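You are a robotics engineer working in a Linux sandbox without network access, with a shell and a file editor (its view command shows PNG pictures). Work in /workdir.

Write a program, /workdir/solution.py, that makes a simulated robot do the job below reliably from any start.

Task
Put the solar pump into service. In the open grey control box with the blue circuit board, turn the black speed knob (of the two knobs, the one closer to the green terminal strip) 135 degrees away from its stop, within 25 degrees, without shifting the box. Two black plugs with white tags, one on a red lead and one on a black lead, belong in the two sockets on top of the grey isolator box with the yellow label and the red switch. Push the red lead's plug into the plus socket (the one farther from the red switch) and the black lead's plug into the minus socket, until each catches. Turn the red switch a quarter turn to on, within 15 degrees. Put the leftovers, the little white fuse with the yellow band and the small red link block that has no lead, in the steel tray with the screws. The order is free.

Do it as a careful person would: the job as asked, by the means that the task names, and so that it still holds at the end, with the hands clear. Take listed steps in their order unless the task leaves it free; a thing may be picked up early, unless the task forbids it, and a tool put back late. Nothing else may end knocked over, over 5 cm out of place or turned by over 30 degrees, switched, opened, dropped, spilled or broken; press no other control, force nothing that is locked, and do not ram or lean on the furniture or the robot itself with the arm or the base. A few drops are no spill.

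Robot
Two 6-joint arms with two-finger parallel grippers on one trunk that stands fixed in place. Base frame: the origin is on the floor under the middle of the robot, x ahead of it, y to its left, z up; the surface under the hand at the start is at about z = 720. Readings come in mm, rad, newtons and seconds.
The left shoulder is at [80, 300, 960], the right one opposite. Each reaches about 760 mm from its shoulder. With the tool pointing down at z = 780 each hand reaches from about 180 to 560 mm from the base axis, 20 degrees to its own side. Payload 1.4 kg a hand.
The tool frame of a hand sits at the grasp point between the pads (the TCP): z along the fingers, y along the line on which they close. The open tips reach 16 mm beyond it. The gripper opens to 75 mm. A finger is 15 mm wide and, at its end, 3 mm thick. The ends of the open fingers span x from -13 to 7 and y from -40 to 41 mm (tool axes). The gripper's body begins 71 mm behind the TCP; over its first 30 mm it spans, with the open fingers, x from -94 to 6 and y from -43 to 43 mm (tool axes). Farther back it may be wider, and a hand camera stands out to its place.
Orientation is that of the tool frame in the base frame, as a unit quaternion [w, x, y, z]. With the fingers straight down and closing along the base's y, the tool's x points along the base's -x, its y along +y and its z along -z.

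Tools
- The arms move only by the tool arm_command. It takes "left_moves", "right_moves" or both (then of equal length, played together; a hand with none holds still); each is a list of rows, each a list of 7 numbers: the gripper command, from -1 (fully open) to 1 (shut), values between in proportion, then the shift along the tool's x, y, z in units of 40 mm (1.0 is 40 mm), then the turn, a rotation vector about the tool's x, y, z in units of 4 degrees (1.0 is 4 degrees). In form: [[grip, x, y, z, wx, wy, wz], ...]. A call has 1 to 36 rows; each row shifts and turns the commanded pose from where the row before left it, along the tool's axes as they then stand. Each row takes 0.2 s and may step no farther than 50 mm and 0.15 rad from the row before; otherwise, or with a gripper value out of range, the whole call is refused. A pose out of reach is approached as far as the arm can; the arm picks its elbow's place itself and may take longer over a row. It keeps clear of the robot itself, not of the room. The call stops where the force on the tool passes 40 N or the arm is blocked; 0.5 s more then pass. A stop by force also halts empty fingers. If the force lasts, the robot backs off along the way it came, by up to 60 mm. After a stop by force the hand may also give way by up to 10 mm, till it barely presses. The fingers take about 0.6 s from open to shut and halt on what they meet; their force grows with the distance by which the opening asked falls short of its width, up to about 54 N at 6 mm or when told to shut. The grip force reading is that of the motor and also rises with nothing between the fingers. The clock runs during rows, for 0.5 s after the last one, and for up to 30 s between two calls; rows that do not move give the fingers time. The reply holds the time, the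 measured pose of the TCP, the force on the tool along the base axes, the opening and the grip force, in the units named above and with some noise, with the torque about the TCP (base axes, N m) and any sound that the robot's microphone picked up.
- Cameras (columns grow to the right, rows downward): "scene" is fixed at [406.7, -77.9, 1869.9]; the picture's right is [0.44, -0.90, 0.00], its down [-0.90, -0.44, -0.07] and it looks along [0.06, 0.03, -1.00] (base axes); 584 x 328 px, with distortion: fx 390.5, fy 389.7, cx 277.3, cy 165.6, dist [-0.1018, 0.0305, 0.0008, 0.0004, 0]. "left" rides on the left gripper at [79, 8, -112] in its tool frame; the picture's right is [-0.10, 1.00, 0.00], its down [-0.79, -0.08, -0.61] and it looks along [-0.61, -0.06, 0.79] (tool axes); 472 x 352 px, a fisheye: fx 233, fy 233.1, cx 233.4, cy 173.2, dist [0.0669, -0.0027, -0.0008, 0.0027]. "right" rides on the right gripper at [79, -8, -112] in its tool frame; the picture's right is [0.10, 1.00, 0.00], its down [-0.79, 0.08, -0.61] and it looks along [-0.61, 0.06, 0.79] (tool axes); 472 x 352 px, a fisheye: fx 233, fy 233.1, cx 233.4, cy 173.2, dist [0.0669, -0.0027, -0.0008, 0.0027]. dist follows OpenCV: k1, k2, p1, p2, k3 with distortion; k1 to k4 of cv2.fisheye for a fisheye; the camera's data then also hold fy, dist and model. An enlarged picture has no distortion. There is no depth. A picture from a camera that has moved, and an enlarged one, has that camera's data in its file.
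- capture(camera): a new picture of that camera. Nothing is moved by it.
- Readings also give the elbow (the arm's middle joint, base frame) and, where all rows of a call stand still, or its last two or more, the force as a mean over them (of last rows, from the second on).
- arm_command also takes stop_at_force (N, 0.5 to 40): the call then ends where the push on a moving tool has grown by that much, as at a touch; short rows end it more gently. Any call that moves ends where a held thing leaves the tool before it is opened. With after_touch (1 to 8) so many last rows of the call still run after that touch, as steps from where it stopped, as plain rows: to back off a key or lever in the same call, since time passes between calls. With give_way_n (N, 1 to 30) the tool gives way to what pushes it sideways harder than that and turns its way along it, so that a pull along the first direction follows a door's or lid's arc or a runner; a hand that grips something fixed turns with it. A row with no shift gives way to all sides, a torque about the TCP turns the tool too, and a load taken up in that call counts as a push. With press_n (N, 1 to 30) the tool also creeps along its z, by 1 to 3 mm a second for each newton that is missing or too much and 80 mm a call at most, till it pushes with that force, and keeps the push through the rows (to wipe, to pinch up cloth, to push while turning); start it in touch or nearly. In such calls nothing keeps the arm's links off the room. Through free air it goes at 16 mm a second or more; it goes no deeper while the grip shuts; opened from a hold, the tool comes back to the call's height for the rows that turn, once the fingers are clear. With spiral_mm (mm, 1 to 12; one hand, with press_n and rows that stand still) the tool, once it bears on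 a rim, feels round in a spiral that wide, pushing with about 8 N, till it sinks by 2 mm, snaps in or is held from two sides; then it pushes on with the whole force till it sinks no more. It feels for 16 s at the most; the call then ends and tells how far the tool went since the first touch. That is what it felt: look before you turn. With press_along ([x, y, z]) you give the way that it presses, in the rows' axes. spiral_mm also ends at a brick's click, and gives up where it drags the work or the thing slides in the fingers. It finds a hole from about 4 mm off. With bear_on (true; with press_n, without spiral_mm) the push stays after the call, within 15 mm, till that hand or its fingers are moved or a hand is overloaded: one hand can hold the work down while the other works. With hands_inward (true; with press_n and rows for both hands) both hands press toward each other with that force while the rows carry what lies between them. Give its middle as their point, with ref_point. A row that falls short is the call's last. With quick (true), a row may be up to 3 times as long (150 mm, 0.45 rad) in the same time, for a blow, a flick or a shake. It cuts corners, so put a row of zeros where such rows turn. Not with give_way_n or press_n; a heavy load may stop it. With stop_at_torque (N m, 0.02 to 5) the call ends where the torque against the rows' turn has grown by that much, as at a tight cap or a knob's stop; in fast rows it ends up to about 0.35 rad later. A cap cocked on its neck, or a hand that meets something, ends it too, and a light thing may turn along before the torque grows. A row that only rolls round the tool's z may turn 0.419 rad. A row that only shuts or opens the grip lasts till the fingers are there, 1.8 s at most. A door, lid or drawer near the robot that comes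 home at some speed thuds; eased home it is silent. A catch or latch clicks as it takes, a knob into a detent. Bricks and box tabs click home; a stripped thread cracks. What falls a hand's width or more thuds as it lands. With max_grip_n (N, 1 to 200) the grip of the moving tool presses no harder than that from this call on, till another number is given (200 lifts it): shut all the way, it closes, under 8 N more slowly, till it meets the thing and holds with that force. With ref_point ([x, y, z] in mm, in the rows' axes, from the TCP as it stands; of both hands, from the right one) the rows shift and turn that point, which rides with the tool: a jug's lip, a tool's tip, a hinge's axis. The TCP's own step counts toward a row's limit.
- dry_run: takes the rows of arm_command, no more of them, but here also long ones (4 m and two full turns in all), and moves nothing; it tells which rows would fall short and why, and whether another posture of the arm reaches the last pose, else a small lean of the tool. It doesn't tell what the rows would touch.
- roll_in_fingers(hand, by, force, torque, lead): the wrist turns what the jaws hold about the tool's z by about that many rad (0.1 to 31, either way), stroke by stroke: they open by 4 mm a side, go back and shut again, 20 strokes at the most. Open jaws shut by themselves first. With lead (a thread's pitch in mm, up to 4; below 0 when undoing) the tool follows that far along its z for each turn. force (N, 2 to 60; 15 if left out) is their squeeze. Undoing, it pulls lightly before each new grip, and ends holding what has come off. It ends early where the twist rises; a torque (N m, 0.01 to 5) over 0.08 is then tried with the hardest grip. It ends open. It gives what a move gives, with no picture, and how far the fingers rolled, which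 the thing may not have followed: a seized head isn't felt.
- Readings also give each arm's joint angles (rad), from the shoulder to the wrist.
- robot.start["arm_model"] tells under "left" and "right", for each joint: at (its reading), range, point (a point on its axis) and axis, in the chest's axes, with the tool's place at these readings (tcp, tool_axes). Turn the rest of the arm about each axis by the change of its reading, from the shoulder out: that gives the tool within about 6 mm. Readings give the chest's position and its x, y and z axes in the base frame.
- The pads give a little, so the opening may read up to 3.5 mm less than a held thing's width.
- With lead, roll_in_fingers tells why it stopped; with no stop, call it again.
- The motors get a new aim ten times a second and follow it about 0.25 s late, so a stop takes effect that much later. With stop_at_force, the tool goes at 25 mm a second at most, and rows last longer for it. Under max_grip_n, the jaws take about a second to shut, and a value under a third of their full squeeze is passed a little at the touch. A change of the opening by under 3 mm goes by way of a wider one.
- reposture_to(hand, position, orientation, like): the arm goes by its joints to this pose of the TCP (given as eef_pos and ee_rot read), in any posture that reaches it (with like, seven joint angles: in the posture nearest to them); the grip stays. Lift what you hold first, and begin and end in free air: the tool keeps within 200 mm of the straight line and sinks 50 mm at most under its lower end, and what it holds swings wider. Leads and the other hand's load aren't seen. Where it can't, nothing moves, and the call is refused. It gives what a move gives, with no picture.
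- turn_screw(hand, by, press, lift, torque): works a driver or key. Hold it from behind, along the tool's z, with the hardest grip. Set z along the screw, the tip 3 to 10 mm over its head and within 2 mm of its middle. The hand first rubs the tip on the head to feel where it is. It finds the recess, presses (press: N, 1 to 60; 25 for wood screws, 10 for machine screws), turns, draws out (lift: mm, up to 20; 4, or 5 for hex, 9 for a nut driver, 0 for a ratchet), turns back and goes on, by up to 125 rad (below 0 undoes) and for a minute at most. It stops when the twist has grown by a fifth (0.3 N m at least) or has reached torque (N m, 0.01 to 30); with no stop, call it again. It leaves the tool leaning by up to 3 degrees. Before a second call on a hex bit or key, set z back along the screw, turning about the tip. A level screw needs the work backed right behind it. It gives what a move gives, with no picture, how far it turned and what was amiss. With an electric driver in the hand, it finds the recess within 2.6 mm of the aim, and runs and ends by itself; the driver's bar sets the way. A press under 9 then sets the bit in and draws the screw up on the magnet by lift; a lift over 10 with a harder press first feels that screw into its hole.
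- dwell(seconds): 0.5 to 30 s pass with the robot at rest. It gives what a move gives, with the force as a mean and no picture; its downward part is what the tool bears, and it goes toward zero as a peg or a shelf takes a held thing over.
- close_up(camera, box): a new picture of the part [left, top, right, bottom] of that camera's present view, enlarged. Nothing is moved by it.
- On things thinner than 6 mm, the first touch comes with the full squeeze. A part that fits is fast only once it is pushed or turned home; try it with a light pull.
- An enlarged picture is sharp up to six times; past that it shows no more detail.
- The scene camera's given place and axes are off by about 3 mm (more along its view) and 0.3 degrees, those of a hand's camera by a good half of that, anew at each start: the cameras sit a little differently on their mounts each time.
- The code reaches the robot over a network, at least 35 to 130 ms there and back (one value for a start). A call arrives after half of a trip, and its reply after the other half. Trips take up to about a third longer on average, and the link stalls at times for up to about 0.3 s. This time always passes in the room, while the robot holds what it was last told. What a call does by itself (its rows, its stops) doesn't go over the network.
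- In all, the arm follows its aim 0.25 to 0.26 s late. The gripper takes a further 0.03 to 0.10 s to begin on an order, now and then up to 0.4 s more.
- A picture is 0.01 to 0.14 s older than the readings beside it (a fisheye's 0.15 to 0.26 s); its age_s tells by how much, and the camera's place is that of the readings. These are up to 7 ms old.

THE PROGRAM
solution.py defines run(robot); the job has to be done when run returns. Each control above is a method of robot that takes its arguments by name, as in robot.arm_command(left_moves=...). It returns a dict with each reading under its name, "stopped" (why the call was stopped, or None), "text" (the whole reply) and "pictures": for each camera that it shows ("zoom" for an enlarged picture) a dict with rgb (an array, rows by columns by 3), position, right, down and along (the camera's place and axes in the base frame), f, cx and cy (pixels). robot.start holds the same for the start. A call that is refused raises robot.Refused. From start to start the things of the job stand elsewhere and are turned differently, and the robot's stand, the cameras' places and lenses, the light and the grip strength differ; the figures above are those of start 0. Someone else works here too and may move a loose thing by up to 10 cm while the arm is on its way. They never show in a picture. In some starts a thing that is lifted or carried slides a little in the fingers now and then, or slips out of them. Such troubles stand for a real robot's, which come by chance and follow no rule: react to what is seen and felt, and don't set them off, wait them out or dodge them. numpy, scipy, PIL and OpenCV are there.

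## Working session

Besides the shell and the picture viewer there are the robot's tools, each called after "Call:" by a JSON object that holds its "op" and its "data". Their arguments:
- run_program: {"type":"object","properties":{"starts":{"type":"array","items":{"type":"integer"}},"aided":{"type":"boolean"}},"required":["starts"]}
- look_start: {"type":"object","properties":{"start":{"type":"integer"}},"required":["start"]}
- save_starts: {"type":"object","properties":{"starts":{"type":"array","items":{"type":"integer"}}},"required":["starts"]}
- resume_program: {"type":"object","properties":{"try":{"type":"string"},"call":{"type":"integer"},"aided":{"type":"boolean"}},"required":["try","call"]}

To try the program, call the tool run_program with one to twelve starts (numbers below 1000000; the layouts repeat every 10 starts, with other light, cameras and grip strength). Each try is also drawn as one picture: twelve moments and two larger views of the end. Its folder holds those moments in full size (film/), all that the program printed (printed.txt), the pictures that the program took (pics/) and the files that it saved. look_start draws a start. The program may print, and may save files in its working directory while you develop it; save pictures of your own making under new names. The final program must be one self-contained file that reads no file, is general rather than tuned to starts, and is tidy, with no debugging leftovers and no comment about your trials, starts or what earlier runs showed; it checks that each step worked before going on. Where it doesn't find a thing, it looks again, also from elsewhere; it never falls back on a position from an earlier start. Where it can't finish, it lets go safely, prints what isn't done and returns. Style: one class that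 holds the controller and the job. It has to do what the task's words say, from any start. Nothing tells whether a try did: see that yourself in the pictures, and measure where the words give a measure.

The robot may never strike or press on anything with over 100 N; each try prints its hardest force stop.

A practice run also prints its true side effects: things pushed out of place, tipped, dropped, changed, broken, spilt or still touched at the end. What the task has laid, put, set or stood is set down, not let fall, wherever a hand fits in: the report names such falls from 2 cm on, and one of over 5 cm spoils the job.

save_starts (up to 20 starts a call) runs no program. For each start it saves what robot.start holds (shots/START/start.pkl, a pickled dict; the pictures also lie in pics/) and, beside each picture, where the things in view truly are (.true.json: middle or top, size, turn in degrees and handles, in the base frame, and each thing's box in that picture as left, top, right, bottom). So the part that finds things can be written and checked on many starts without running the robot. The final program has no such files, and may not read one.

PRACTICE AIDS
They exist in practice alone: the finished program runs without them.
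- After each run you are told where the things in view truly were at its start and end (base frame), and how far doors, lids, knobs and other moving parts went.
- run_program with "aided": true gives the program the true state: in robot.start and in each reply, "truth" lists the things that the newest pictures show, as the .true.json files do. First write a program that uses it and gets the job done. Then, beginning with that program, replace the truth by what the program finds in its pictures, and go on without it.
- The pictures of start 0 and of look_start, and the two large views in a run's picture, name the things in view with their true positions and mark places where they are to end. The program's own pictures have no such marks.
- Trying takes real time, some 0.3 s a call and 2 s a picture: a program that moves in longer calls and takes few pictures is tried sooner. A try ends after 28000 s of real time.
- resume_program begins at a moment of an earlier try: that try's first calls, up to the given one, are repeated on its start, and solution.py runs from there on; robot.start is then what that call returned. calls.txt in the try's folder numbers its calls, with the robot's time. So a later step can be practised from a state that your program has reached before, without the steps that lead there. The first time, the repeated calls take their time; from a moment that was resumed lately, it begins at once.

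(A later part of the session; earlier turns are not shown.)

```bash
cd /workdir; cat src/10_core.py src/20_cam.py
```

```text
class PumpJob:
    """The controller and the job."""

    def __init__(self, robot):
        self.robot = robot
        self.reading = robot.start
        self.lenses = robot.start["pictures"]
        self.arms = {hand: self.read_arm_model(hand) for hand in HANDS}
        self.room = np.zeros(len(ROOM_SPREAD))
        self.levelling = np.eye(4)
        self.views = []
        self.pairs = np.zeros((0, 8))
        self.random = np.random.default_rng(0)
        self.places = {}
        self.matings = {}
        self.knob_stop = None
        self.snaps = 0

    # ---------------------------------------------------------------- arm model

    def read_arm_model(self, hand):
        start, lens = self.robot.start, self.lenses[hand]
        model = start["arm_model"][hand]
        chest = pose(start["chest position"], np.transpose(start["chest axes"]))
        tool = pose(model["tcp"], Rotation.from_matrix(np.transpose(model["tool_axes"])).as_matrix())
        return Record(zero=np.array(model["at"])[JOINTS], limits=np.array(model["range"])[JOINTS],
                      points=carry(chest, np.array(model["point"])[JOINTS]),
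                      axes=unit(np.array(model["axis"])[JOINTS] @ chest[:3, :3].T), tool=chest @ tool,
                      mount=np.linalg.inv(chest @ tool) @ self.lens_pose(lens), errors=np.zeros(len(ARM_SPREAD)),
                      aim=self.read_pose(hand), grip=-1.0, sag=np.zeros(6), load=None, hold=None, parked=False,
                      adrift=False)

    def joints(self, hand):
        return np.array(self.reading[hand + "_joint angles"])[JOINTS]

    def read_pose(self, hand):
        w, x, y, z = self.reading[hand + "_ee_rot"]
        return pose(self.reading[hand + "_eef_pos"], Rotation.from_quat([x, y, z, w]).as_matrix())

    def chain(self, hand, joints, base=np.eye(4)):
        """The tool's pose, and a point on and the direction of each joint's axis."""
        arm = self.arms[hand]
        turn, shift = base[:3, :3], base[:3, 3]
        points, axes = np.empty((6, 3)), np.empty((6, 3))
        for i in range(6):
            points[i], axes[i] = turn @ arm.points[i] + shift, turn @ arm.axes[i]
            turn = turn @ rotation(arm.axes[i] * (joints[i] - arm.zero[i]))
            shift = points[i] - turn @ arm.points[i]
        return pose(shift, turn) @ arm.tool, points, axes

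    def weight_torques(self, hand, joints):
        tool, points, axes = self.chain(hand, joints)
        middles = np.array([points[0], (points[1] + points[2]) / 2, (points[2] + points[3]) / 2, points[4],
                            points[5], carry(tool, [10, 0, -110])])
        masses = np.array(LINK_MASSES)
        levers = np.cumsum((middles * masses[:, None])[::-1], 0)[::-1] - points * np.cumsum(masses[::-1])[::-1, None]
        return 9.81e-3 * (levers[:, 0] * axes[:, 1] - levers[:, 1] * axes[:, 0])

    def true_chain(self, hand, joints, play=0.0):
        """As chain, with the arm's errors as they have been fitted."""
        arm = self.arms[hand]
        tilt = rotation(arm.errors[12:15])
        base = self.levelling @ pose(arm.points[0] - tilt @ arm.points[0] + arm.errors[15:18], tilt)
        bend = arm.errors[:6] + arm.errors[6:12] * self.weight_torques(hand, joints)
        return self.chain(hand, joints + bend + play, base)

    def tool(self, hand):
        """Where the tool truly is."""
        joints = self.joints(hand)
        return self.true_chain(hand, joints)[0] @ np.linalg.inv(self.chain(hand, joints)[0]) @ self.read_pose(hand)

    def solve(self, hand, goal, seed=None, margin=0.03, model=None):
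        """Joint angles that bring the tool to goal, and by how much they miss it."""
        arm, model = self.arms[hand], model or self.true_chain
        low, high = arm.limits[:, 0] + margin, arm.limits[:, 1] - margin
        low[2] = max(low[2], 0.3 + 2 * margin)
        if seed is None:
            out = goal[:3, 3] - 150 * goal[:3, 2] - arm.points[0]
            seed = np.array([np.radians(bearing(out)) * arm.axes[0, 2], 0.6, 1.5, 0.6, 1.57, 0.0])
        joints = np.array(seed)
        for _ in range(40):
            tool, points, axes = model(hand, joints)
            miss = np.r_[goal[:3, 3] - tool[:3, 3], 200 * rotation_vector(goal[:3, :3] @ tool[:3, :3].T)]
            slopes = np.vstack([np.cross(axes, tool[:3, 3] - points).T, 200 * axes.T])
            step = np.linalg.solve(slopes.T @ slopes + 30 * np.eye(6), slopes.T @ miss)
            stuck = (joints <= low) & (step < 0) | (joints >= high) & (step > 0)
            if stuck.any():
                slopes[:, stuck] = 0
                step = np.linalg.solve(slopes.T @ slopes + 30 * np.eye(6), slopes.T @ miss)
            if np.abs(step).max() < 5e-5:
                break
            joints = np.clip(joints + step * min(1.0, 0.5 / np.abs(step).max()), low, high)
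        return joints, np.linalg.norm(miss)

    def reaches(self, hand, *goals, margin=0.08):
        return all(self.clear(goal) for goal in goals) and all(
            self.solve(hand, goal, margin=margin, model=self.chain)[1] < 1 for goal in goals)

    def clear(self, tool):
        """Whether the hand keeps off the bench and the robot's stand."""
        x, _, z = carry(tool, HAND_OUTLINE).T
        return z.min() > BENCH + 27 and ((x > STAND_FRONT + 5) | (z > STAND_TOP + 10)).all()

    def outward(self, hand, point):
        """The azimuth of a point as seen from the arm's shoulder."""
        return bearing(point[:3] - self.arms[hand].points[0])

    # ---------------------------------------------------------------- motion

    def call(self, control, **arguments):
        reply = getattr(self.robot, control)(**arguments)
        if "left_eef_pos" in reply:
            self.reading = reply
        self.snaps += "snap" in reply["text"]
        return reply

    def anchor(self, hand):
        """Sets the robot's command to the present pose, since after a stop it is not known exactly."""
        arm, reading = self.arms[hand], self.reading
        arm.aim = self.read_pose(hand)
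        try:
            arm.adrift = bool(self.call("reposture_to", hand=hand, position=reading[hand + "_eef_pos"],
                                        orientation=reading[hand + "_ee_rot"],
                                        like=reading[hand + "_joint angles"])["stopped"])
        except self.robot.Refused:
            arm.adrift = True

    def send(self, hand, aims, rest=1, **options):
        """Plays a list of commanded poses. Returns why the robot stopped, or None."""
        arm, rows = self.arms[hand], []
        if arm.adrift:
            self.anchor(hand)
        for aim in aims:
            distance, angle = gap(arm.aim, aim)
            count = int(max(distance / 45, angle / 8)) + 1
            for between in [blend(arm.aim, aim, (i + 1) / count) for i in range(count)]:
                step = np.linalg.inv(arm.aim) @ between
                rows.append([arm.grip, *step[:3, 3] / 40, *np.degrees(rotation_vector(step[:3, :3])) / 4])
                arm.aim, arm.parked = between, False
        rows = np.array(rows + [[arm.grip] + [0] * 6] * rest, float).tolist()
        for first in range(0, len(rows), 36):
            reply = self.call("arm_command", **{hand + "_moves": rows[first:first + 36]}, **options)
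            if reply["stopped"] or "out of reach" in reply["text"]:
                arm.aim, arm.adrift = self.read_pose(hand), True
                return reply["stopped"] or "out of reach"
        return None

    def aim_for(self, hand, joints):
        """The pose to command so that the soft joints come to the given angles."""
        arm = self.arms[hand]
        return self.chain(hand, np.clip(joints + arm.sag, *arm.limits.T))[0]

    def aim_with(self, hand, goal, point, force):
        """The pose to command so that the tool, at goal, pushes with a force (N) at a point."""
        joints = self.solve(hand, goal, self.joints(hand))[0]
        _, points, axes = self.true_chain(hand, joints)
        return self.aim_for(hand, joints + np.cross(axes, point - points) @ force * 1e-3 / JOINT_STIFFNESS)

    def follow(self, hand, path):
        """Takes the joints along a path, each aimed ahead by the dead band of its friction."""
        arm, before, aims = self.arms[hand], self.joints(hand), []
        aimed = self.solve(hand, arm.aim, before, margin=0.0, model=self.chain)[0]
        lead = np.clip(aimed - before - arm.sag, -DEAD_BAND, DEAD_BAND)
        for joints in path:
            lead = np.clip(lead + 4 * (joints - before), -DEAD_BAND, DEAD_BAND)
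            aims.append(self.aim_for(hand, joints + lead))
            before = joints
        return self.send(hand, aims)

    def line(self, hand, *goals, step=15.0):
        """Moves the tool along straight lines, by step mm a row."""
        here, joints, path = self.tool(hand), self.joints(hand), []
        for goal in goals:
            distance, angle = gap(here, goal)
            count = int(max(distance, 4 * angle) / step) + 1
            for i in range(count):
                joints = self.solve(hand, blend(here, goal, (i + 1) / count), joints)[0]
                path.append(joints)
            here = goal
        return self.follow(hand, path)

    def route(self, hand, start, goal):
        """Joint angles along a straight line on which the wrist turns the way its joints allow, eased at both ends."""
        first, last = self.solve(hand, start, self.joints(hand))[0], self.solve(hand, goal)[0]
        count = int(max(gap(start, goal)[0], 270 * np.abs(last - first).max()) / 26) + 1
        path = []
        for share in np.polyval([-2, 3, 0, 0], np.arange(1, count + 1) / count):
            seed = first + share * (last - first)
            between = pose(blend(start, goal, share)[:3, 3], self.true_chain(hand, seed)[0][:3, :3])
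            path.append(self.solve(hand, between, seed)[0])
        return path

    def check_arrival(self, hand, goal, stopped):
        if "force" in (stopped or "") or gap(self.tool(hand), goal)[0] > 35:
            self.arms[hand].sag = np.zeros(6)
            raise RuntimeError(f"the {hand} arm was held up")

    def travel(self, hand, goal, height=150.0):
        """Goes to goal by a way that keeps the tool at least height over the bench and the hand off the stand."""
        here = self.tool(hand)
        for lowest in BENCH + height + np.arange(0, 120, 20):
            start, end = (shifted(tool, max(0.0, lowest - tool[2, 3]) * UP) for tool in (here, goal))
            path = self.route(hand, start, end)
            if all(self.clear(self.true_chain(hand, joints)[0]) for joints in path):
                break
        if gap(here, start)[0] > 5:
            self.line(hand, start, step=20)
        self.check_arrival(hand, end, self.follow(hand, path))
        if gap(end, goal)[0] > 1:
            self.line(hand, goal, step=20)

    def settle(self, hand, goal, senses=1, tolerance=1.2):
        """Brings the tool to goal with a run-up of each joint in a given sense, so that friction acts the same
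        way each time, and learns from what is left over how far the joints sag."""
        arm, target = self.arms[hand], self.solve(hand, goal, self.joints(hand))[0]
        for _ in range(4):
            stopped = self.send(hand, [self.aim_for(hand, target + senses * (share * (RUN_UP + DEAD_BAND) - RUN_UP))
                                       for share in (0, 0, 0.25, 0.5, 0.75, 1)])
            self.check_arrival(hand, goal, stopped)
            if stopped:
                continue
            joints, here = self.joints(hand), self.tool(hand)
            wanted = self.solve(hand, goal @ np.linalg.inv(here) @ self.true_chain(hand, joints)[0], joints)[0]
            arm.sag = np.clip(arm.sag + 0.7 * (wanted - joints), -0.03, 0.03)
            if gap(here, goal)[0] < tolerance:
                break

    def approach(self, hand, goal, offset):
        """Settles at an offset from goal, then goes straight in without turning any joint back."""
        start = shifted(goal, offset)
        self.line(hand, start)
        first, last = (self.solve(hand, tool, self.joints(hand))[0] for tool in (start, goal))
        senses = np.where(last < first, -1, 1)
        self.settle(hand, start, senses)
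        count = int(np.linalg.norm(offset) / 6) + 1
        self.send(hand, [self.aim_for(hand, first + (last - first) * (i + 1) / count + senses * DEAD_BAND)
                         for i in range(count)])

    def open_to(self, hand, width):
        grip = float(1 - 2 * width / FULL_OPENING)
        self.arms[hand].load = None
        if grip != self.arms[hand].grip:
            self.arms[hand].grip = grip
            self.send(hand, [])

    def close(self, hand, force):
        """Shuts the fingers with a force in N and returns the opening that is left."""
        self.arms[hand].grip = 1.0
        self.send(hand, [], rest=6, max_grip_n=force)
        return self.opening(hand)

    def opening(self, hand):
        return self.reading[hand + "_grip_width"]

    def park(self, *hands):
        for hand in hands:
            arm, azimuth = self.arms[hand], 60 * SIDE[hand]
            if not arm.parked:
                spot = np.r_[arm.points[0, :2], BENCH + 280] + 230 * heading(azimuth)
                self.travel(hand, pose(spot, pointing(azimuth, 0)), 200)
                arm.parked = True

    # ---------------------------------------------------------------- cameras

    @staticmethod
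    def lens_pose(picture):
        axes = np.transpose([picture["right"], picture["down"], picture["along"]])
        return pose(picture["position"], Rotation.from_matrix(axes).as_matrix())

    def make_view(self, camera, picture):
        view = Record(camera=camera, picture=picture, read=self.lens_pose(picture), play=np.zeros(6))
        if camera in HANDS:
            view.joints, view.opening = self.joints(camera), self.opening(camera)
        return view

    def mount_error(self, hand):
        errors = self.arms[hand].errors
        return pose(errors[21:24], rotation(errors[18:21]))

    def eye(self, view):
        """The true pose of the camera that took a view."""
        if view.camera not in HANDS:
            return self.levelling @ pose(view.read[:3, 3] + self.room[3:], rotation(self.room[:3]) @ view.read[:3, :3])
        return (self.true_chain(view.camera, view.joints, view.play)[0]
                @ np.linalg.inv(self.chain(view.camera, view.joints)[0]) @ view.read @ self.mount_error(view.camera))

    def eye_in_tool(self, hand):
        return self.arms[hand].mount @ self.mount_error(hand)

    @staticmethod
    def pixels(picture, local):
        """Where points, given in the camera's axes, show in its picture."""
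        x, y, z = local[..., 0], local[..., 1], local[..., 2]
        if picture.get("model") == "fisheye":
            radius = np.hypot(x, y) + 1e-9
            angle = np.arctan2(radius, z)
            scale = angle * np.polyval(np.r_[picture["dist"][::-1], 1], angle ** 2) / radius
            x, y = x * scale, y * scale
        else:
            x, y = x / np.maximum(z, 1e-3), y / np.maximum(z, 1e-3)
            if "dist" in picture:
                k1, k2, p1, p2, k3 = picture["dist"]
                square = np.minimum(x * x + y * y, 4.0)
                scale = np.polyval([k3, k2, k1, 1], square)
                x, y = (x * scale + 2 * p1 * x * y + p2 * (square + 2 * x * x),
                        y * scale + 2 * p2 * x * y + p1 * (square + 2 * y * y))
        return np.stack([picture["f"] * x + picture["cx"], picture.get("fy", picture["f"]) * y + picture["cy"]], -1)

    def hold_still(self, camera):
        """Waits until a hand's camera is at rest, since a picture is older than its readings."""
        for _ in range(6 if camera in HANDS else 0):
            before = self.read_pose(camera)
            self.call("dwell", seconds=0.5)
            if gap(before, self.read_pose(camera))[0] < 0.5:
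                break

    def capture(self, camera):
        self.hold_still(camera)
        return self.make_view(camera, self.call("capture", camera=camera)["pictures"][camera])

    def zoom(self, camera, point, radius):
        """An enlarged view of what lies within radius of a point, or None if the camera cannot see it."""
        self.hold_still(camera)
        lens = self.lenses[camera]
        eye = self.tool(camera) @ self.eye_in_tool(camera) if camera in HANDS else self.eye(self.make_view(camera, lens))
        local = carry(np.linalg.inv(eye), point)
        middle, half = self.pixels(lens, local), max(12.0, radius * lens["f"] / np.linalg.norm(local))
        size = lens["rgb"].shape[1::-1]
        low, high = np.clip(middle - half, 0, size).astype(int), np.clip(middle + half, 0, size).astype(int)
        if local[2] <= 0 or (high - low).min() < 0.7 * half:
            return None
        reply = self.call("close_up", camera=camera, box=[*low.tolist(), *high.tolist()])
        return self.make_view(camera, reply["pictures"]["zoom"])

    def sample(self, view, points, eye=None):
        """The colours that a view shows at an array of points, and where it shows them past the fingers."""
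        local = carry(np.linalg.inv(self.eye(view) if eye is None else eye), points)
        spots = self.pixels(view.picture, local).astype(np.float32)
        rgb = view.picture["rgb"]
        valid = (spots > 1).all(-1) & (spots < np.array(rgb.shape[1::-1]) - 2).all(-1) & (local[..., 2] > 0)
        if eye is None:
            x, _, z = view.read[:3, 3]
            share = np.clip((z - STAND_TOP) / np.maximum(z - points[..., 2], 1), 0, 1)
            valid &= (x + share * (points[..., 0] - x) > STAND_FRONT) | (share == 0)
        if view.camera in HANDS and eye is None:
            mount = self.eye_in_tool(view.camera)
            rays = local @ mount[:3, :3].T
            hits = mount[:3, 3] + rays * ((7 - mount[0, 3]) / np.minimum(rays[..., 0], -1e-6))[..., None]
            depth, across = FINGER_TIP + 6 - hits[..., 2], np.abs(hits[..., 1])
            between = (across < view.opening / 2 - 7.5) & (depth < 60)
            valid &= (depth < 0) | (across > view.opening / 2 + 8.5 + 0.6 * depth) | between
            valid &= local[..., 2] > 0.5 * np.linalg.norm(local, axis=-1)
        return cv2.remap(rgb, spots, None, cv2.INTER_LINEAR, borderMode=cv2.BORDER_REPLICATE), valid

    def top_view(self, view, height, scale, middle=None, radius=None):
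        """A view redrawn on the level plane at height: columns along x, rows along y, scale mm a pixel."""
        if middle is None:
            x0, x1, y0, y1 = BENCH_AREA
            coarse = np.stack([*np.meshgrid(np.arange(x0, x1, 10.0), np.arange(y0, y1, 10.0))], -1)
            coarse = np.dstack([coarse, np.full(coarse.shape[:2], height)])
            seen = self.sample(view, coarse)[1] & self.near(view, coarse)
            if seen.sum() < 20:
                return None
            (x0, y0), (x1, y1) = coarse[seen].min(0)[:2] - 10, coarse[seen].max(0)[:2] + 10
        else:
            (x0, y0), (x1, y1) = middle[:2] - radius, middle[:2] + radius
        x, y = np.meshgrid(np.arange(x0, x1, scale), np.arange(y0, y1, scale))
        points = np.dstack([x, y, np.full(x.shape, height)])
        rgb, valid = self.sample(view, points)
        return Record(rgb=rgb, valid=valid & self.near(view, points), origin=points[0, 0], scale=scale,
                      eye=self.eye(view)[:3, 3], log=np.log(rgb.astype(np.float32) + 12))

    def near(self, view, points):
        return (np.linalg.norm(points - view.read[:3, 3], axis=-1) < 480) | (view.camera not in HANDS)

    @staticmethod
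    def spot(top, column, row):
        return top.origin + top.scale * np.stack([column, row, 0 * np.asarray(row)], -1)

    # ---------------------------------------------------------------- self-calibration

    def remember(self, view):
        """Keeps a view and pairs its landmarks with those of the views kept before."""
        top = view and self.top_view(view, BENCH + 15, 1.0)
        if not top:
            return
        grey = top.log.mean(2)
        grey = np.clip(128 + 110 * (grey - local_mean(grey, top.valid, 15)) * top.valid, 0, 255).astype(np.uint8)
        sift = cv2.SIFT_create(contrastThreshold=0.015, edgeThreshold=6, enable_precise_upscale=True)
        found = sift.detect(grey, cv2.erode(top.valid.astype(np.uint8), np.ones((11, 11), np.uint8)))
        found = sorted({key.pt: key for key in found if 2.2 < key.size < 16}.values(), key=lambda key: -key.response)
        found = [cv2.KeyPoint(*key.pt, key.size, 0, key.response, key.octave) for key in found[:900]]
        rays, places, looks = np.zeros((0, 3)), np.zeros((0, 3)), np.zeros((0, 128))
        if found:
            found, looks = sift.compute(grey, found)
            places = self.spot(top, *np.array([key.pt for key in found]).T)
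            rays = unit(places - top.eye) @ self.eye(view)[:3, :3]
            looks = np.sqrt(looks / (looks.sum(1, keepdims=True) + 1e-6))
        view.marks = Record(places=places, rays=rays, looks=looks)
        for index, other in enumerate(self.views):
            if np.linalg.norm(other.read[:3, 3] - view.read[:3, 3]) > 25:
                theirs, ours = self.pair_up(other.marks, view.marks)
                ends = np.tile([index, len(self.views)], (len(ours), 1))
                self.pairs = np.vstack([self.pairs, np.hstack([ends, other.marks.rays[theirs], rays[ours]])])
        self.views.append(view)

    @staticmethod
    def pair_up(first, second):
        if min(len(first.rays), len(second.rays)) < 5:
            return [], []
        likeness = first.looks @ second.looks.T
        likeness[np.linalg.norm(first.places[:, None] - second.places, axis=2) > 100] = 0
        rows, best = np.arange(len(likeness)), likeness.argmax(1)
        score, mutual = likeness[rows, best], likeness.argmax(0)[best] == rows
        likeness[rows, best] = 0
        good = np.flatnonzero(mutual & (score > 0.9) & (1 - score < 0.55 * (1 - likeness.max(1))))
        if len(good) < 4:
            return [], []
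        good = good[np.argsort(first.places[good, 1])]
        cells = np.unique(np.round(first.places[good, :2] / 14), axis=0, return_index=True)[1]
        good = good[np.sort(cells)][::len(cells) // 40 + 1]
        return good, best[good]

    @staticmethod
    def misfits(first, second):
        """By how many pixels the rays of each pair, given as origins and directions, pass each other."""
        (origin_a, ray_a), (origin_b, ray_b) = first, second
        normal = np.cross(ray_a, ray_b)
        sine = np.linalg.norm(normal, axis=1) + 1e-9
        base = origin_b - origin_a
        reaches = [np.clip(np.sum(np.cross(base, ray) * normal, 1) / sine ** 2, 150, 300) for ray in (ray_a, ray_b)]
        return np.sum(base * normal, 1) / sine / (np.hypot(*reaches) / 233)

    def view_slopes(self, index, eye, count):
        """How a view's turn and shift change with each of the unknowns."""
        view, slopes = self.views[index], np.zeros((6, count))
        if view.camera not in HANDS:
            slopes[:, :6] = np.eye(6)
            return slopes
        _, points, axes = self.true_chain(view.camera, view.joints, view.play)
        joints = np.vstack([axes.T, np.cross(axes, eye[:3, 3] - points).T])
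        base = np.eye(6)
        base[3:, :3] = np.cross(np.eye(3), eye[:3, 3] - points[0]).T
        first = len(ROOM_SPREAD) + len(ARM_SPREAD) * HANDS.index(view.camera)
        slopes[:, first:first + len(ARM_SPREAD)] = np.hstack(
            [joints, joints * self.weight_torques(view.camera, view.joints), base, np.kron(np.eye(2), eye[:3, :3])])
        first = count - 6 * (len(self.views) - index)
        slopes[:, first:first + 6] = joints
        return slopes

    def adjust(self):
        """Fits the errors of arms and cameras so that paired rays meet, heeding ever fewer of the stray pairs."""
        unknowns = [self.room, *(self.arms[hand].errors for hand in HANDS), *(view.play for view in self.views)]
        spread = np.r_[ROOM_SPREAD, ARM_SPREAD, ARM_SPREAD, np.tile(PLAY_SPREAD, len(self.views))]
        ends, count = self.pairs[:, :2].astype(int).T, len(self.pairs)
        rows, columns = np.repeat(np.arange(count), 12), (6 * ends.T[:, :, None] + np.arange(6)).ravel()
        for width in (20, 12, 8, 5, 3, 2.2, 1.5, 1.2, 1.0, 0.8, 0.6, 0.5, 0.4, 0.4):
            eyes = np.array([self.eye(view) for view in self.views])
            rays = [(eyes[end, :3, 3], np.einsum("nij,nj->ni", eyes[end, :3, :3], self.pairs[:, 2 + 3 * k:5 + 3 * k]))
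                    for k, end in enumerate(ends)]
            misfit, changes = self.misfits(*rays), []
            for k, (origin, ray) in enumerate(rays):
                nudged = [(origin, ray + 1e-6 * np.cross(axis, ray)) for axis in np.eye(3)]
                nudged += [(origin + 1e-6 * axis, ray) for axis in np.eye(3)]
                changes += [(self.misfits(*((one, rays[1]), (rays[0], one))[k]) - misfit) / 1e-6 for one in nudged]
            slopes = sparse.csr_matrix((np.transpose(changes).ravel(), (rows, columns)), (count, 6 * len(eyes)))
            slopes = slopes @ np.vstack([self.view_slopes(i, eye, len(spread)) for i, eye in enumerate(eyes)])
            weighted = slopes.T * width ** 2 / (width ** 2 + misfit ** 2) ** 2
            steps = np.linalg.solve(np.diag(spread ** -2) + weighted @ slopes,
                                    np.concatenate(unknowns) / spread ** 2 + weighted @ misfit)
            for part, step in zip(unknowns, np.split(steps, np.cumsum([len(part) for part in unknowns]))):
                part -= step

    def agreement(self, points):
        """How well the hands' views agree on the grain at a grid of points."""
        grains, counts = [], 0
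        for view in self.views:
            if view.camera in HANDS and np.linalg.norm(view.read[:3, 3] - points.mean((0, 1))) < 430:
                rgb, valid = self.sample(view, points)
                grey = np.log(rgb + np.float32(12)).mean(2)
                grain = blur(grey, 0.8) - blur(grey, 4)
                grains.append(valid * grain / np.sqrt(blur(grain ** 2, 4) + 1e-5))
                counts += valid
        products = np.sum(grains, 0) ** 2 - np.sum(np.square(grains), 0)
        return np.mean(products / np.maximum(counts * (counts - 1), 1))

    def level_bench(self):
        """Finds the plane on which the views agree best and moves the model so that this is the level bench."""
        middle, heights = np.array([380.0, 0.0, BENCH]), np.arange(-24, 25, 2.0)
        cells = np.array([(x, y, 0) for x in range(-160, 161, 80) for y in range(-270, 271, 90)])
        patch = np.dstack([*np.mgrid[-40:40, -45:45], np.zeros((80, 90))])
        planes = np.mgrid[-0.02:0.02:41j, -0.02:0.02:41j, -16:16:65j].reshape(3, -1)
        support = sum(CubicSpline(heights, [self.agreement(middle + cell + patch + height * UP) for height in heights])(
            np.clip((cell + UP) @ planes, -24, 24)) for cell in cells)
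        slope_x, slope_y, rise = planes[:, np.argmax(support)]
        self.levelling = pose(middle, rotation([-slope_y, slope_x, 0])) @ pose(-middle - rise * UP) @ self.levelling

    def scene_views(self):
        """Enlarged views of the whole bench from the scene camera."""
        views = (self.zoom("scene", np.array([x, y, BENCH]), 125)
                 for x in (260, 470, 680) for y in (-350, -115, 115, 350))
        return [view for view in views if view]

    def sweep(self, hand):
        """Views of the arm's half of the bench, from postures that differ in every joint."""
        views = []
        self.open_to(hand, FULL_OPENING)
        for x, y, height, swing, tilt, roll in (
                (270, 330, 190, 0, 0, 0), (400, 320, 200, 25, 15, -50), (520, 300, 230, 0, 20, 0),
                (560, 230, 230, -15, 42, 20), (500, 200, 200, 30, 30, 55), (480, 80, 220, -25, 30, -40),
                (420, 60, 170, 10, 10, 70), (330, 20, 190, 0, -10, -10), (260, 130, 170, -30, 10, -80),
                (380, 200, 160, 0, 35, 0)):
            spot = np.array([x, y * SIDE[hand], BENCH + height])
            axes = pointing(self.outward(hand, spot) + swing * SIDE[hand], tilt, roll * SIDE[hand])
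            self.travel(hand, pose(spot, axes))
            views.append(self.capture(hand))
        self.park(hand)
        return views

    def calibrate(self):
        self.park(*HANDS)
        for view in self.scene_views() + self.sweep("left") + self.sweep("right"):
            self.remember(view)
        self.adjust()
        self.level_bench()
```

```bash
cd /workdir; cat src/30_see.py src/35_find.py
```

```text
    # ---------------------------------------------------------------- seeing things

    def likeness(self, thing, view, places, span, plane=np.eye(4)):
        """How well a view shows a thing at each of some places, from the tints span mm to either side of its edges."""
        points = thing.edges[:, :3] + span * np.array([-1, 1])[:, None, None] * thing.edges[:, 3:]
        x, y, z = points.reshape(-1, 3).T
        cos, sin = np.cos(np.radians(places[:, 3:])), np.sin(np.radians(places[:, 3:]))
        points = places[:, None, :3] + np.dstack([cos * x - sin * y, sin * x + cos * y, 0 * cos + z])
        rgb, valid = self.sample(view, carry(plane, points))
        inner, outer = np.split(np.log(rgb + np.float32(12)), 2, axis=1)
        valid = np.logical_and(*np.split(valid, 2, axis=1))
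        steps = (inner - outer).swapaxes(0, 1) @ thing.tints
        steps *= valid.T[..., None] / np.sqrt(0.6 + np.sum(steps ** 2, -1, keepdims=True))
        sums = np.tensordot(steps, thing.members, (0, 0))
        groups = (sums[:, 0] + np.linalg.norm(sums[:, 1:], axis=1) + 0.03) / (valid @ thing.members + 0.1)
        return groups.mean(1) - 0.7 * groups.std(1)

    def fit(self, thing, view, place, spread, pivot=(0, 0, 0), count=600, plane=np.eye(4)):
        """The sighting of a thing near a given place that a view bears out best."""
        best, spread, lever = np.array([place], float), np.array(spread, float), complex(*pivot[:2])
        ray = carry(plane @ level(place), pivot) - self.eye(view)[:3, 3]
        finest = max(thing.span, 1.3 * np.linalg.norm(ray) / view.picture["f"])
        for step in range(9):
            parents = best[np.arange(count if step == 0 else 200) % len(best)]
            places = parents + spread * self.random.uniform(-1, 1, parents.shape)
            places[:len(best)] = best
            swing = lever * (np.exp(1j * np.radians(parents[:, 3])) - np.exp(1j * np.radians(places[:, 3])))
            places[:, :2] += np.c_[swing.real, swing.imag] + (places - parents)[:, 2:3] * ray[:2] / min(ray[2], -1)
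            scores = self.likeness(thing, view, places, max(finest, min(0.6 * spread[0], 3.0)), plane)
            best, spread = places[np.argsort(-scores)[:max(1, 12 - 3 * step)]], np.minimum(0.6 * spread, [6, 6, 6, 9])
        return Record(place=best[0], score=scores.max(), view=view, look=thing)

    def seeds(self, seed, view, middle, radius, count=5):
        """The places in a view where a tinted blob or ring stands out most from its surroundings."""
        height = BENCH + seed.at[2] if middle is None else middle[2]
        top = self.top_view(view, height, 0.5 if seed.hollow else min(seed.size / 4, 3.0), middle, radius)
        if not top:
            return []
        layer, size = top.log @ seed.tint.astype(np.float32), seed.size / top.scale
        strength = local_mean(layer, top.valid, size) - local_mean(layer, top.valid, 2.2 * size)
        if seed.hollow:
            off = np.hypot(*np.mgrid[-2 * size:2 * size + 1, -2 * size:2 * size + 1]) - size
            lines = np.tanh(3 * (layer - blur(layer, 3)))
            strength = cv2.filter2D(lines, -1, np.float32((1 - (off / 1.5) ** 2) * np.exp(-(off / 1.5) ** 2 / 2)))
        strength = strength * top.valid
        rows, columns = np.nonzero((strength == cv2.dilate(strength, np.ones((2 * int(size) + 3,) * 2))) & (strength > 0))
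        best = np.argsort(-strength[rows, columns])[:count]
        return self.spot(top, columns[best], rows[best])

    def sightings(self, thing, views, middle=None, radius=None):
        """The places at which views may show a thing, with their scores."""
        found = []
        for look in (thing, *thing.other_looks):
            seed = look.seed
            for view in filter(None, views):
                for point in self.seeds(seed, view, middle, radius):
                    count = int(200 * max(4, seed.reach, look.depth) * (1 if middle is None else 3))
                    found.append(self.fit(look, view, [*(point - seed.at), 0],
                                          [seed.reach, seed.reach, look.depth, 180], seed.at, count))
        return found

    def side_fit(self, thing, view, frame, spread):
        """Fits an outline in the plane through a frame's x axis that faces the camera. Returns score and pose."""
        along = frame[:3, 0]
        across = unit(np.cross(self.eye(view)[:3, 3] - frame[:3, 3], along))
        plane = pose(frame[:3, 3], np.c_[along, across, np.cross(along, across)])
        sighting = self.fit(thing, view, np.zeros(4), spread, count=6000, plane=plane)
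        return sighting.score, plane @ level(sighting.place)

    def tints_at(self, sighting, points, tint):
        rgb = self.sample(sighting.view, carry(level(sighting.place), points))[0]
        return np.log(rgb + 12.0) @ tint

    def lead_colour(self, sighting):
        """The colour of the lead at what was taken for a plug, or None if its body is not dark."""
        def patch(first, last, half_width, tint):
            x, y = np.meshgrid(np.arange(first, last), np.arange(-half_width, half_width + 0.1, 0.5))
            return self.tints_at(sighting, np.dstack([x, y, 0 * x + 8]), tint)

        if np.median(patch(-83, -69, 1, BRIGHT)) - np.percentile(patch(-55, -12, 6, BRIGHT), 40) < 1.5:
            return None
        return "red" if np.median(patch(-98, -88, 3, RED).max(0)) > 0.9 else "black"

    def pointer_angle(self, sighting):
        """Where the white line on the speed knob points, in the frame of the knobs."""
        face = self.fit(KNOB_FACE, sighting.view, sighting.place, [1.2, 1.2, 0, 0])
        directions = np.array([heading(angle) for angle in range(0, 360, 2)])
        points = KNOBS.seed.at + np.multiply.outer([2.2, 2.8, 3.4], directions)
        profile = self.tints_at(face, points, BRIGHT).mean(0)
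        return bearing(np.maximum(profile - (profile.max() + np.median(profile)) / 2, 0) @ directions)

    # ---------------------------------------------------------------- finding things

    def viewpoint(self, hand, point, distance, swing=0.0, least_tilt=0):
        """A pose that has a point in clear view of the hand's camera, as steep as the arm reaches, or None."""
        past_stand = about("y", np.clip((STAND_FRONT + 130 - point[0]) / 4, 0, 30))
        for tilt in range(least_tilt, 75, 5):
            axes = past_stand @ pointing(self.outward(hand, point) + swing, tilt)
            goal = pose(point - axes @ [79 - 0.21 * distance, 0, distance - 117], axes)
            if self.reaches(hand, goal, margin=0.1):
                return goal
        return None

    def look(self, point, radius, hand=None, swing=0, tilt=0):
        """An enlarged view from the given hand, or else from the one that is best placed, or None."""
        hands = [hand] if hand else [hand for hand in HANDS if self.arms[hand].load] or (
            HANDS if point[1] > 40 else HANDS[::-1])
        for hand in hands:
            goal = self.viewpoint(hand, point, 215 + 0.7 * radius, swing, tilt)
            if goal is not None:
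                self.park(other(hand))
                if not self.arms[hand].load:
                    self.open_to(hand, FULL_OPENING)
                self.travel(hand, goal)
                return self.zoom(hand, point, radius)
        return None

    def shortlist(self, thing, sightings, least):
        """The best sightings of a thing that lie apart from each other."""
        kept = []
        for sighting in sorted(sightings, key=lambda sighting: -sighting.score):
            if sighting.score < least or any(np.linalg.norm(sighting.place[:2] - old.place[:2]) < 20 for old in kept):
                continue
            if not hasattr(thing, "lead") or self.lead_colour(sighting) == thing.lead:
                kept.append(sighting)
        return kept[:4]

    def recognise(self, thing, view, place, reach):
        """The sighting of a thing within reach of a place in a close view, or None."""
        if view is None:
            return None
        place = np.r_[place[:2], place[2] if thing.seed.at[2] > 50 else BENCH, place[3]]
        seen = self.sightings(thing, [view], carry(level(place), thing.seed.at), reach + thing.seed.reach)
        seen += [self.fit(look, view, place, [10, 10, look.depth, 10], thing.middle, 4000)
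                 for look in (thing, *thing.other_looks)]
        seen = self.shortlist(thing, seen, thing.good)
        if not seen:
            return None
        self.places[thing.name] = seen[0].place
        return seen[0]

    def searches(self, thing):
        """Views in which to look for a thing, from ever wider searches."""
        last = self.places.get(thing.name)
        yield self.views if last is None else [self.look(carry(level(last), thing.middle), 170)]
        self.park(*HANDS)
        yield self.scene_views()
        points = [np.array([x, y, BENCH]) for x in (260, 430, 600) for y in (-340, -170, 0, 170, 340)]
        for point in sorted(points, key=lambda point: 0 if last is None else np.linalg.norm(point - last[:3])):
            yield [self.look(point, 140)]

    def guesses(self, thing):
        if thing.name in self.places:
            yield self.places[thing.name]
        for views in self.searches(thing):
            for sighting in self.shortlist(thing, self.sightings(thing, views), 0.85 * thing.good):
                yield sighting.place

    def find(self, thing):
        """A sighting of a thing that a close view from a hand confirms."""
        for place in self.guesses(thing):
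            view = self.look(carry(level(place), thing.middle), thing.radius + 25)
            sighting = self.recognise(thing, view, place, 30)
            if sighting:
                return sighting
        raise RuntimeError(f"the {thing.name} was not found")
```

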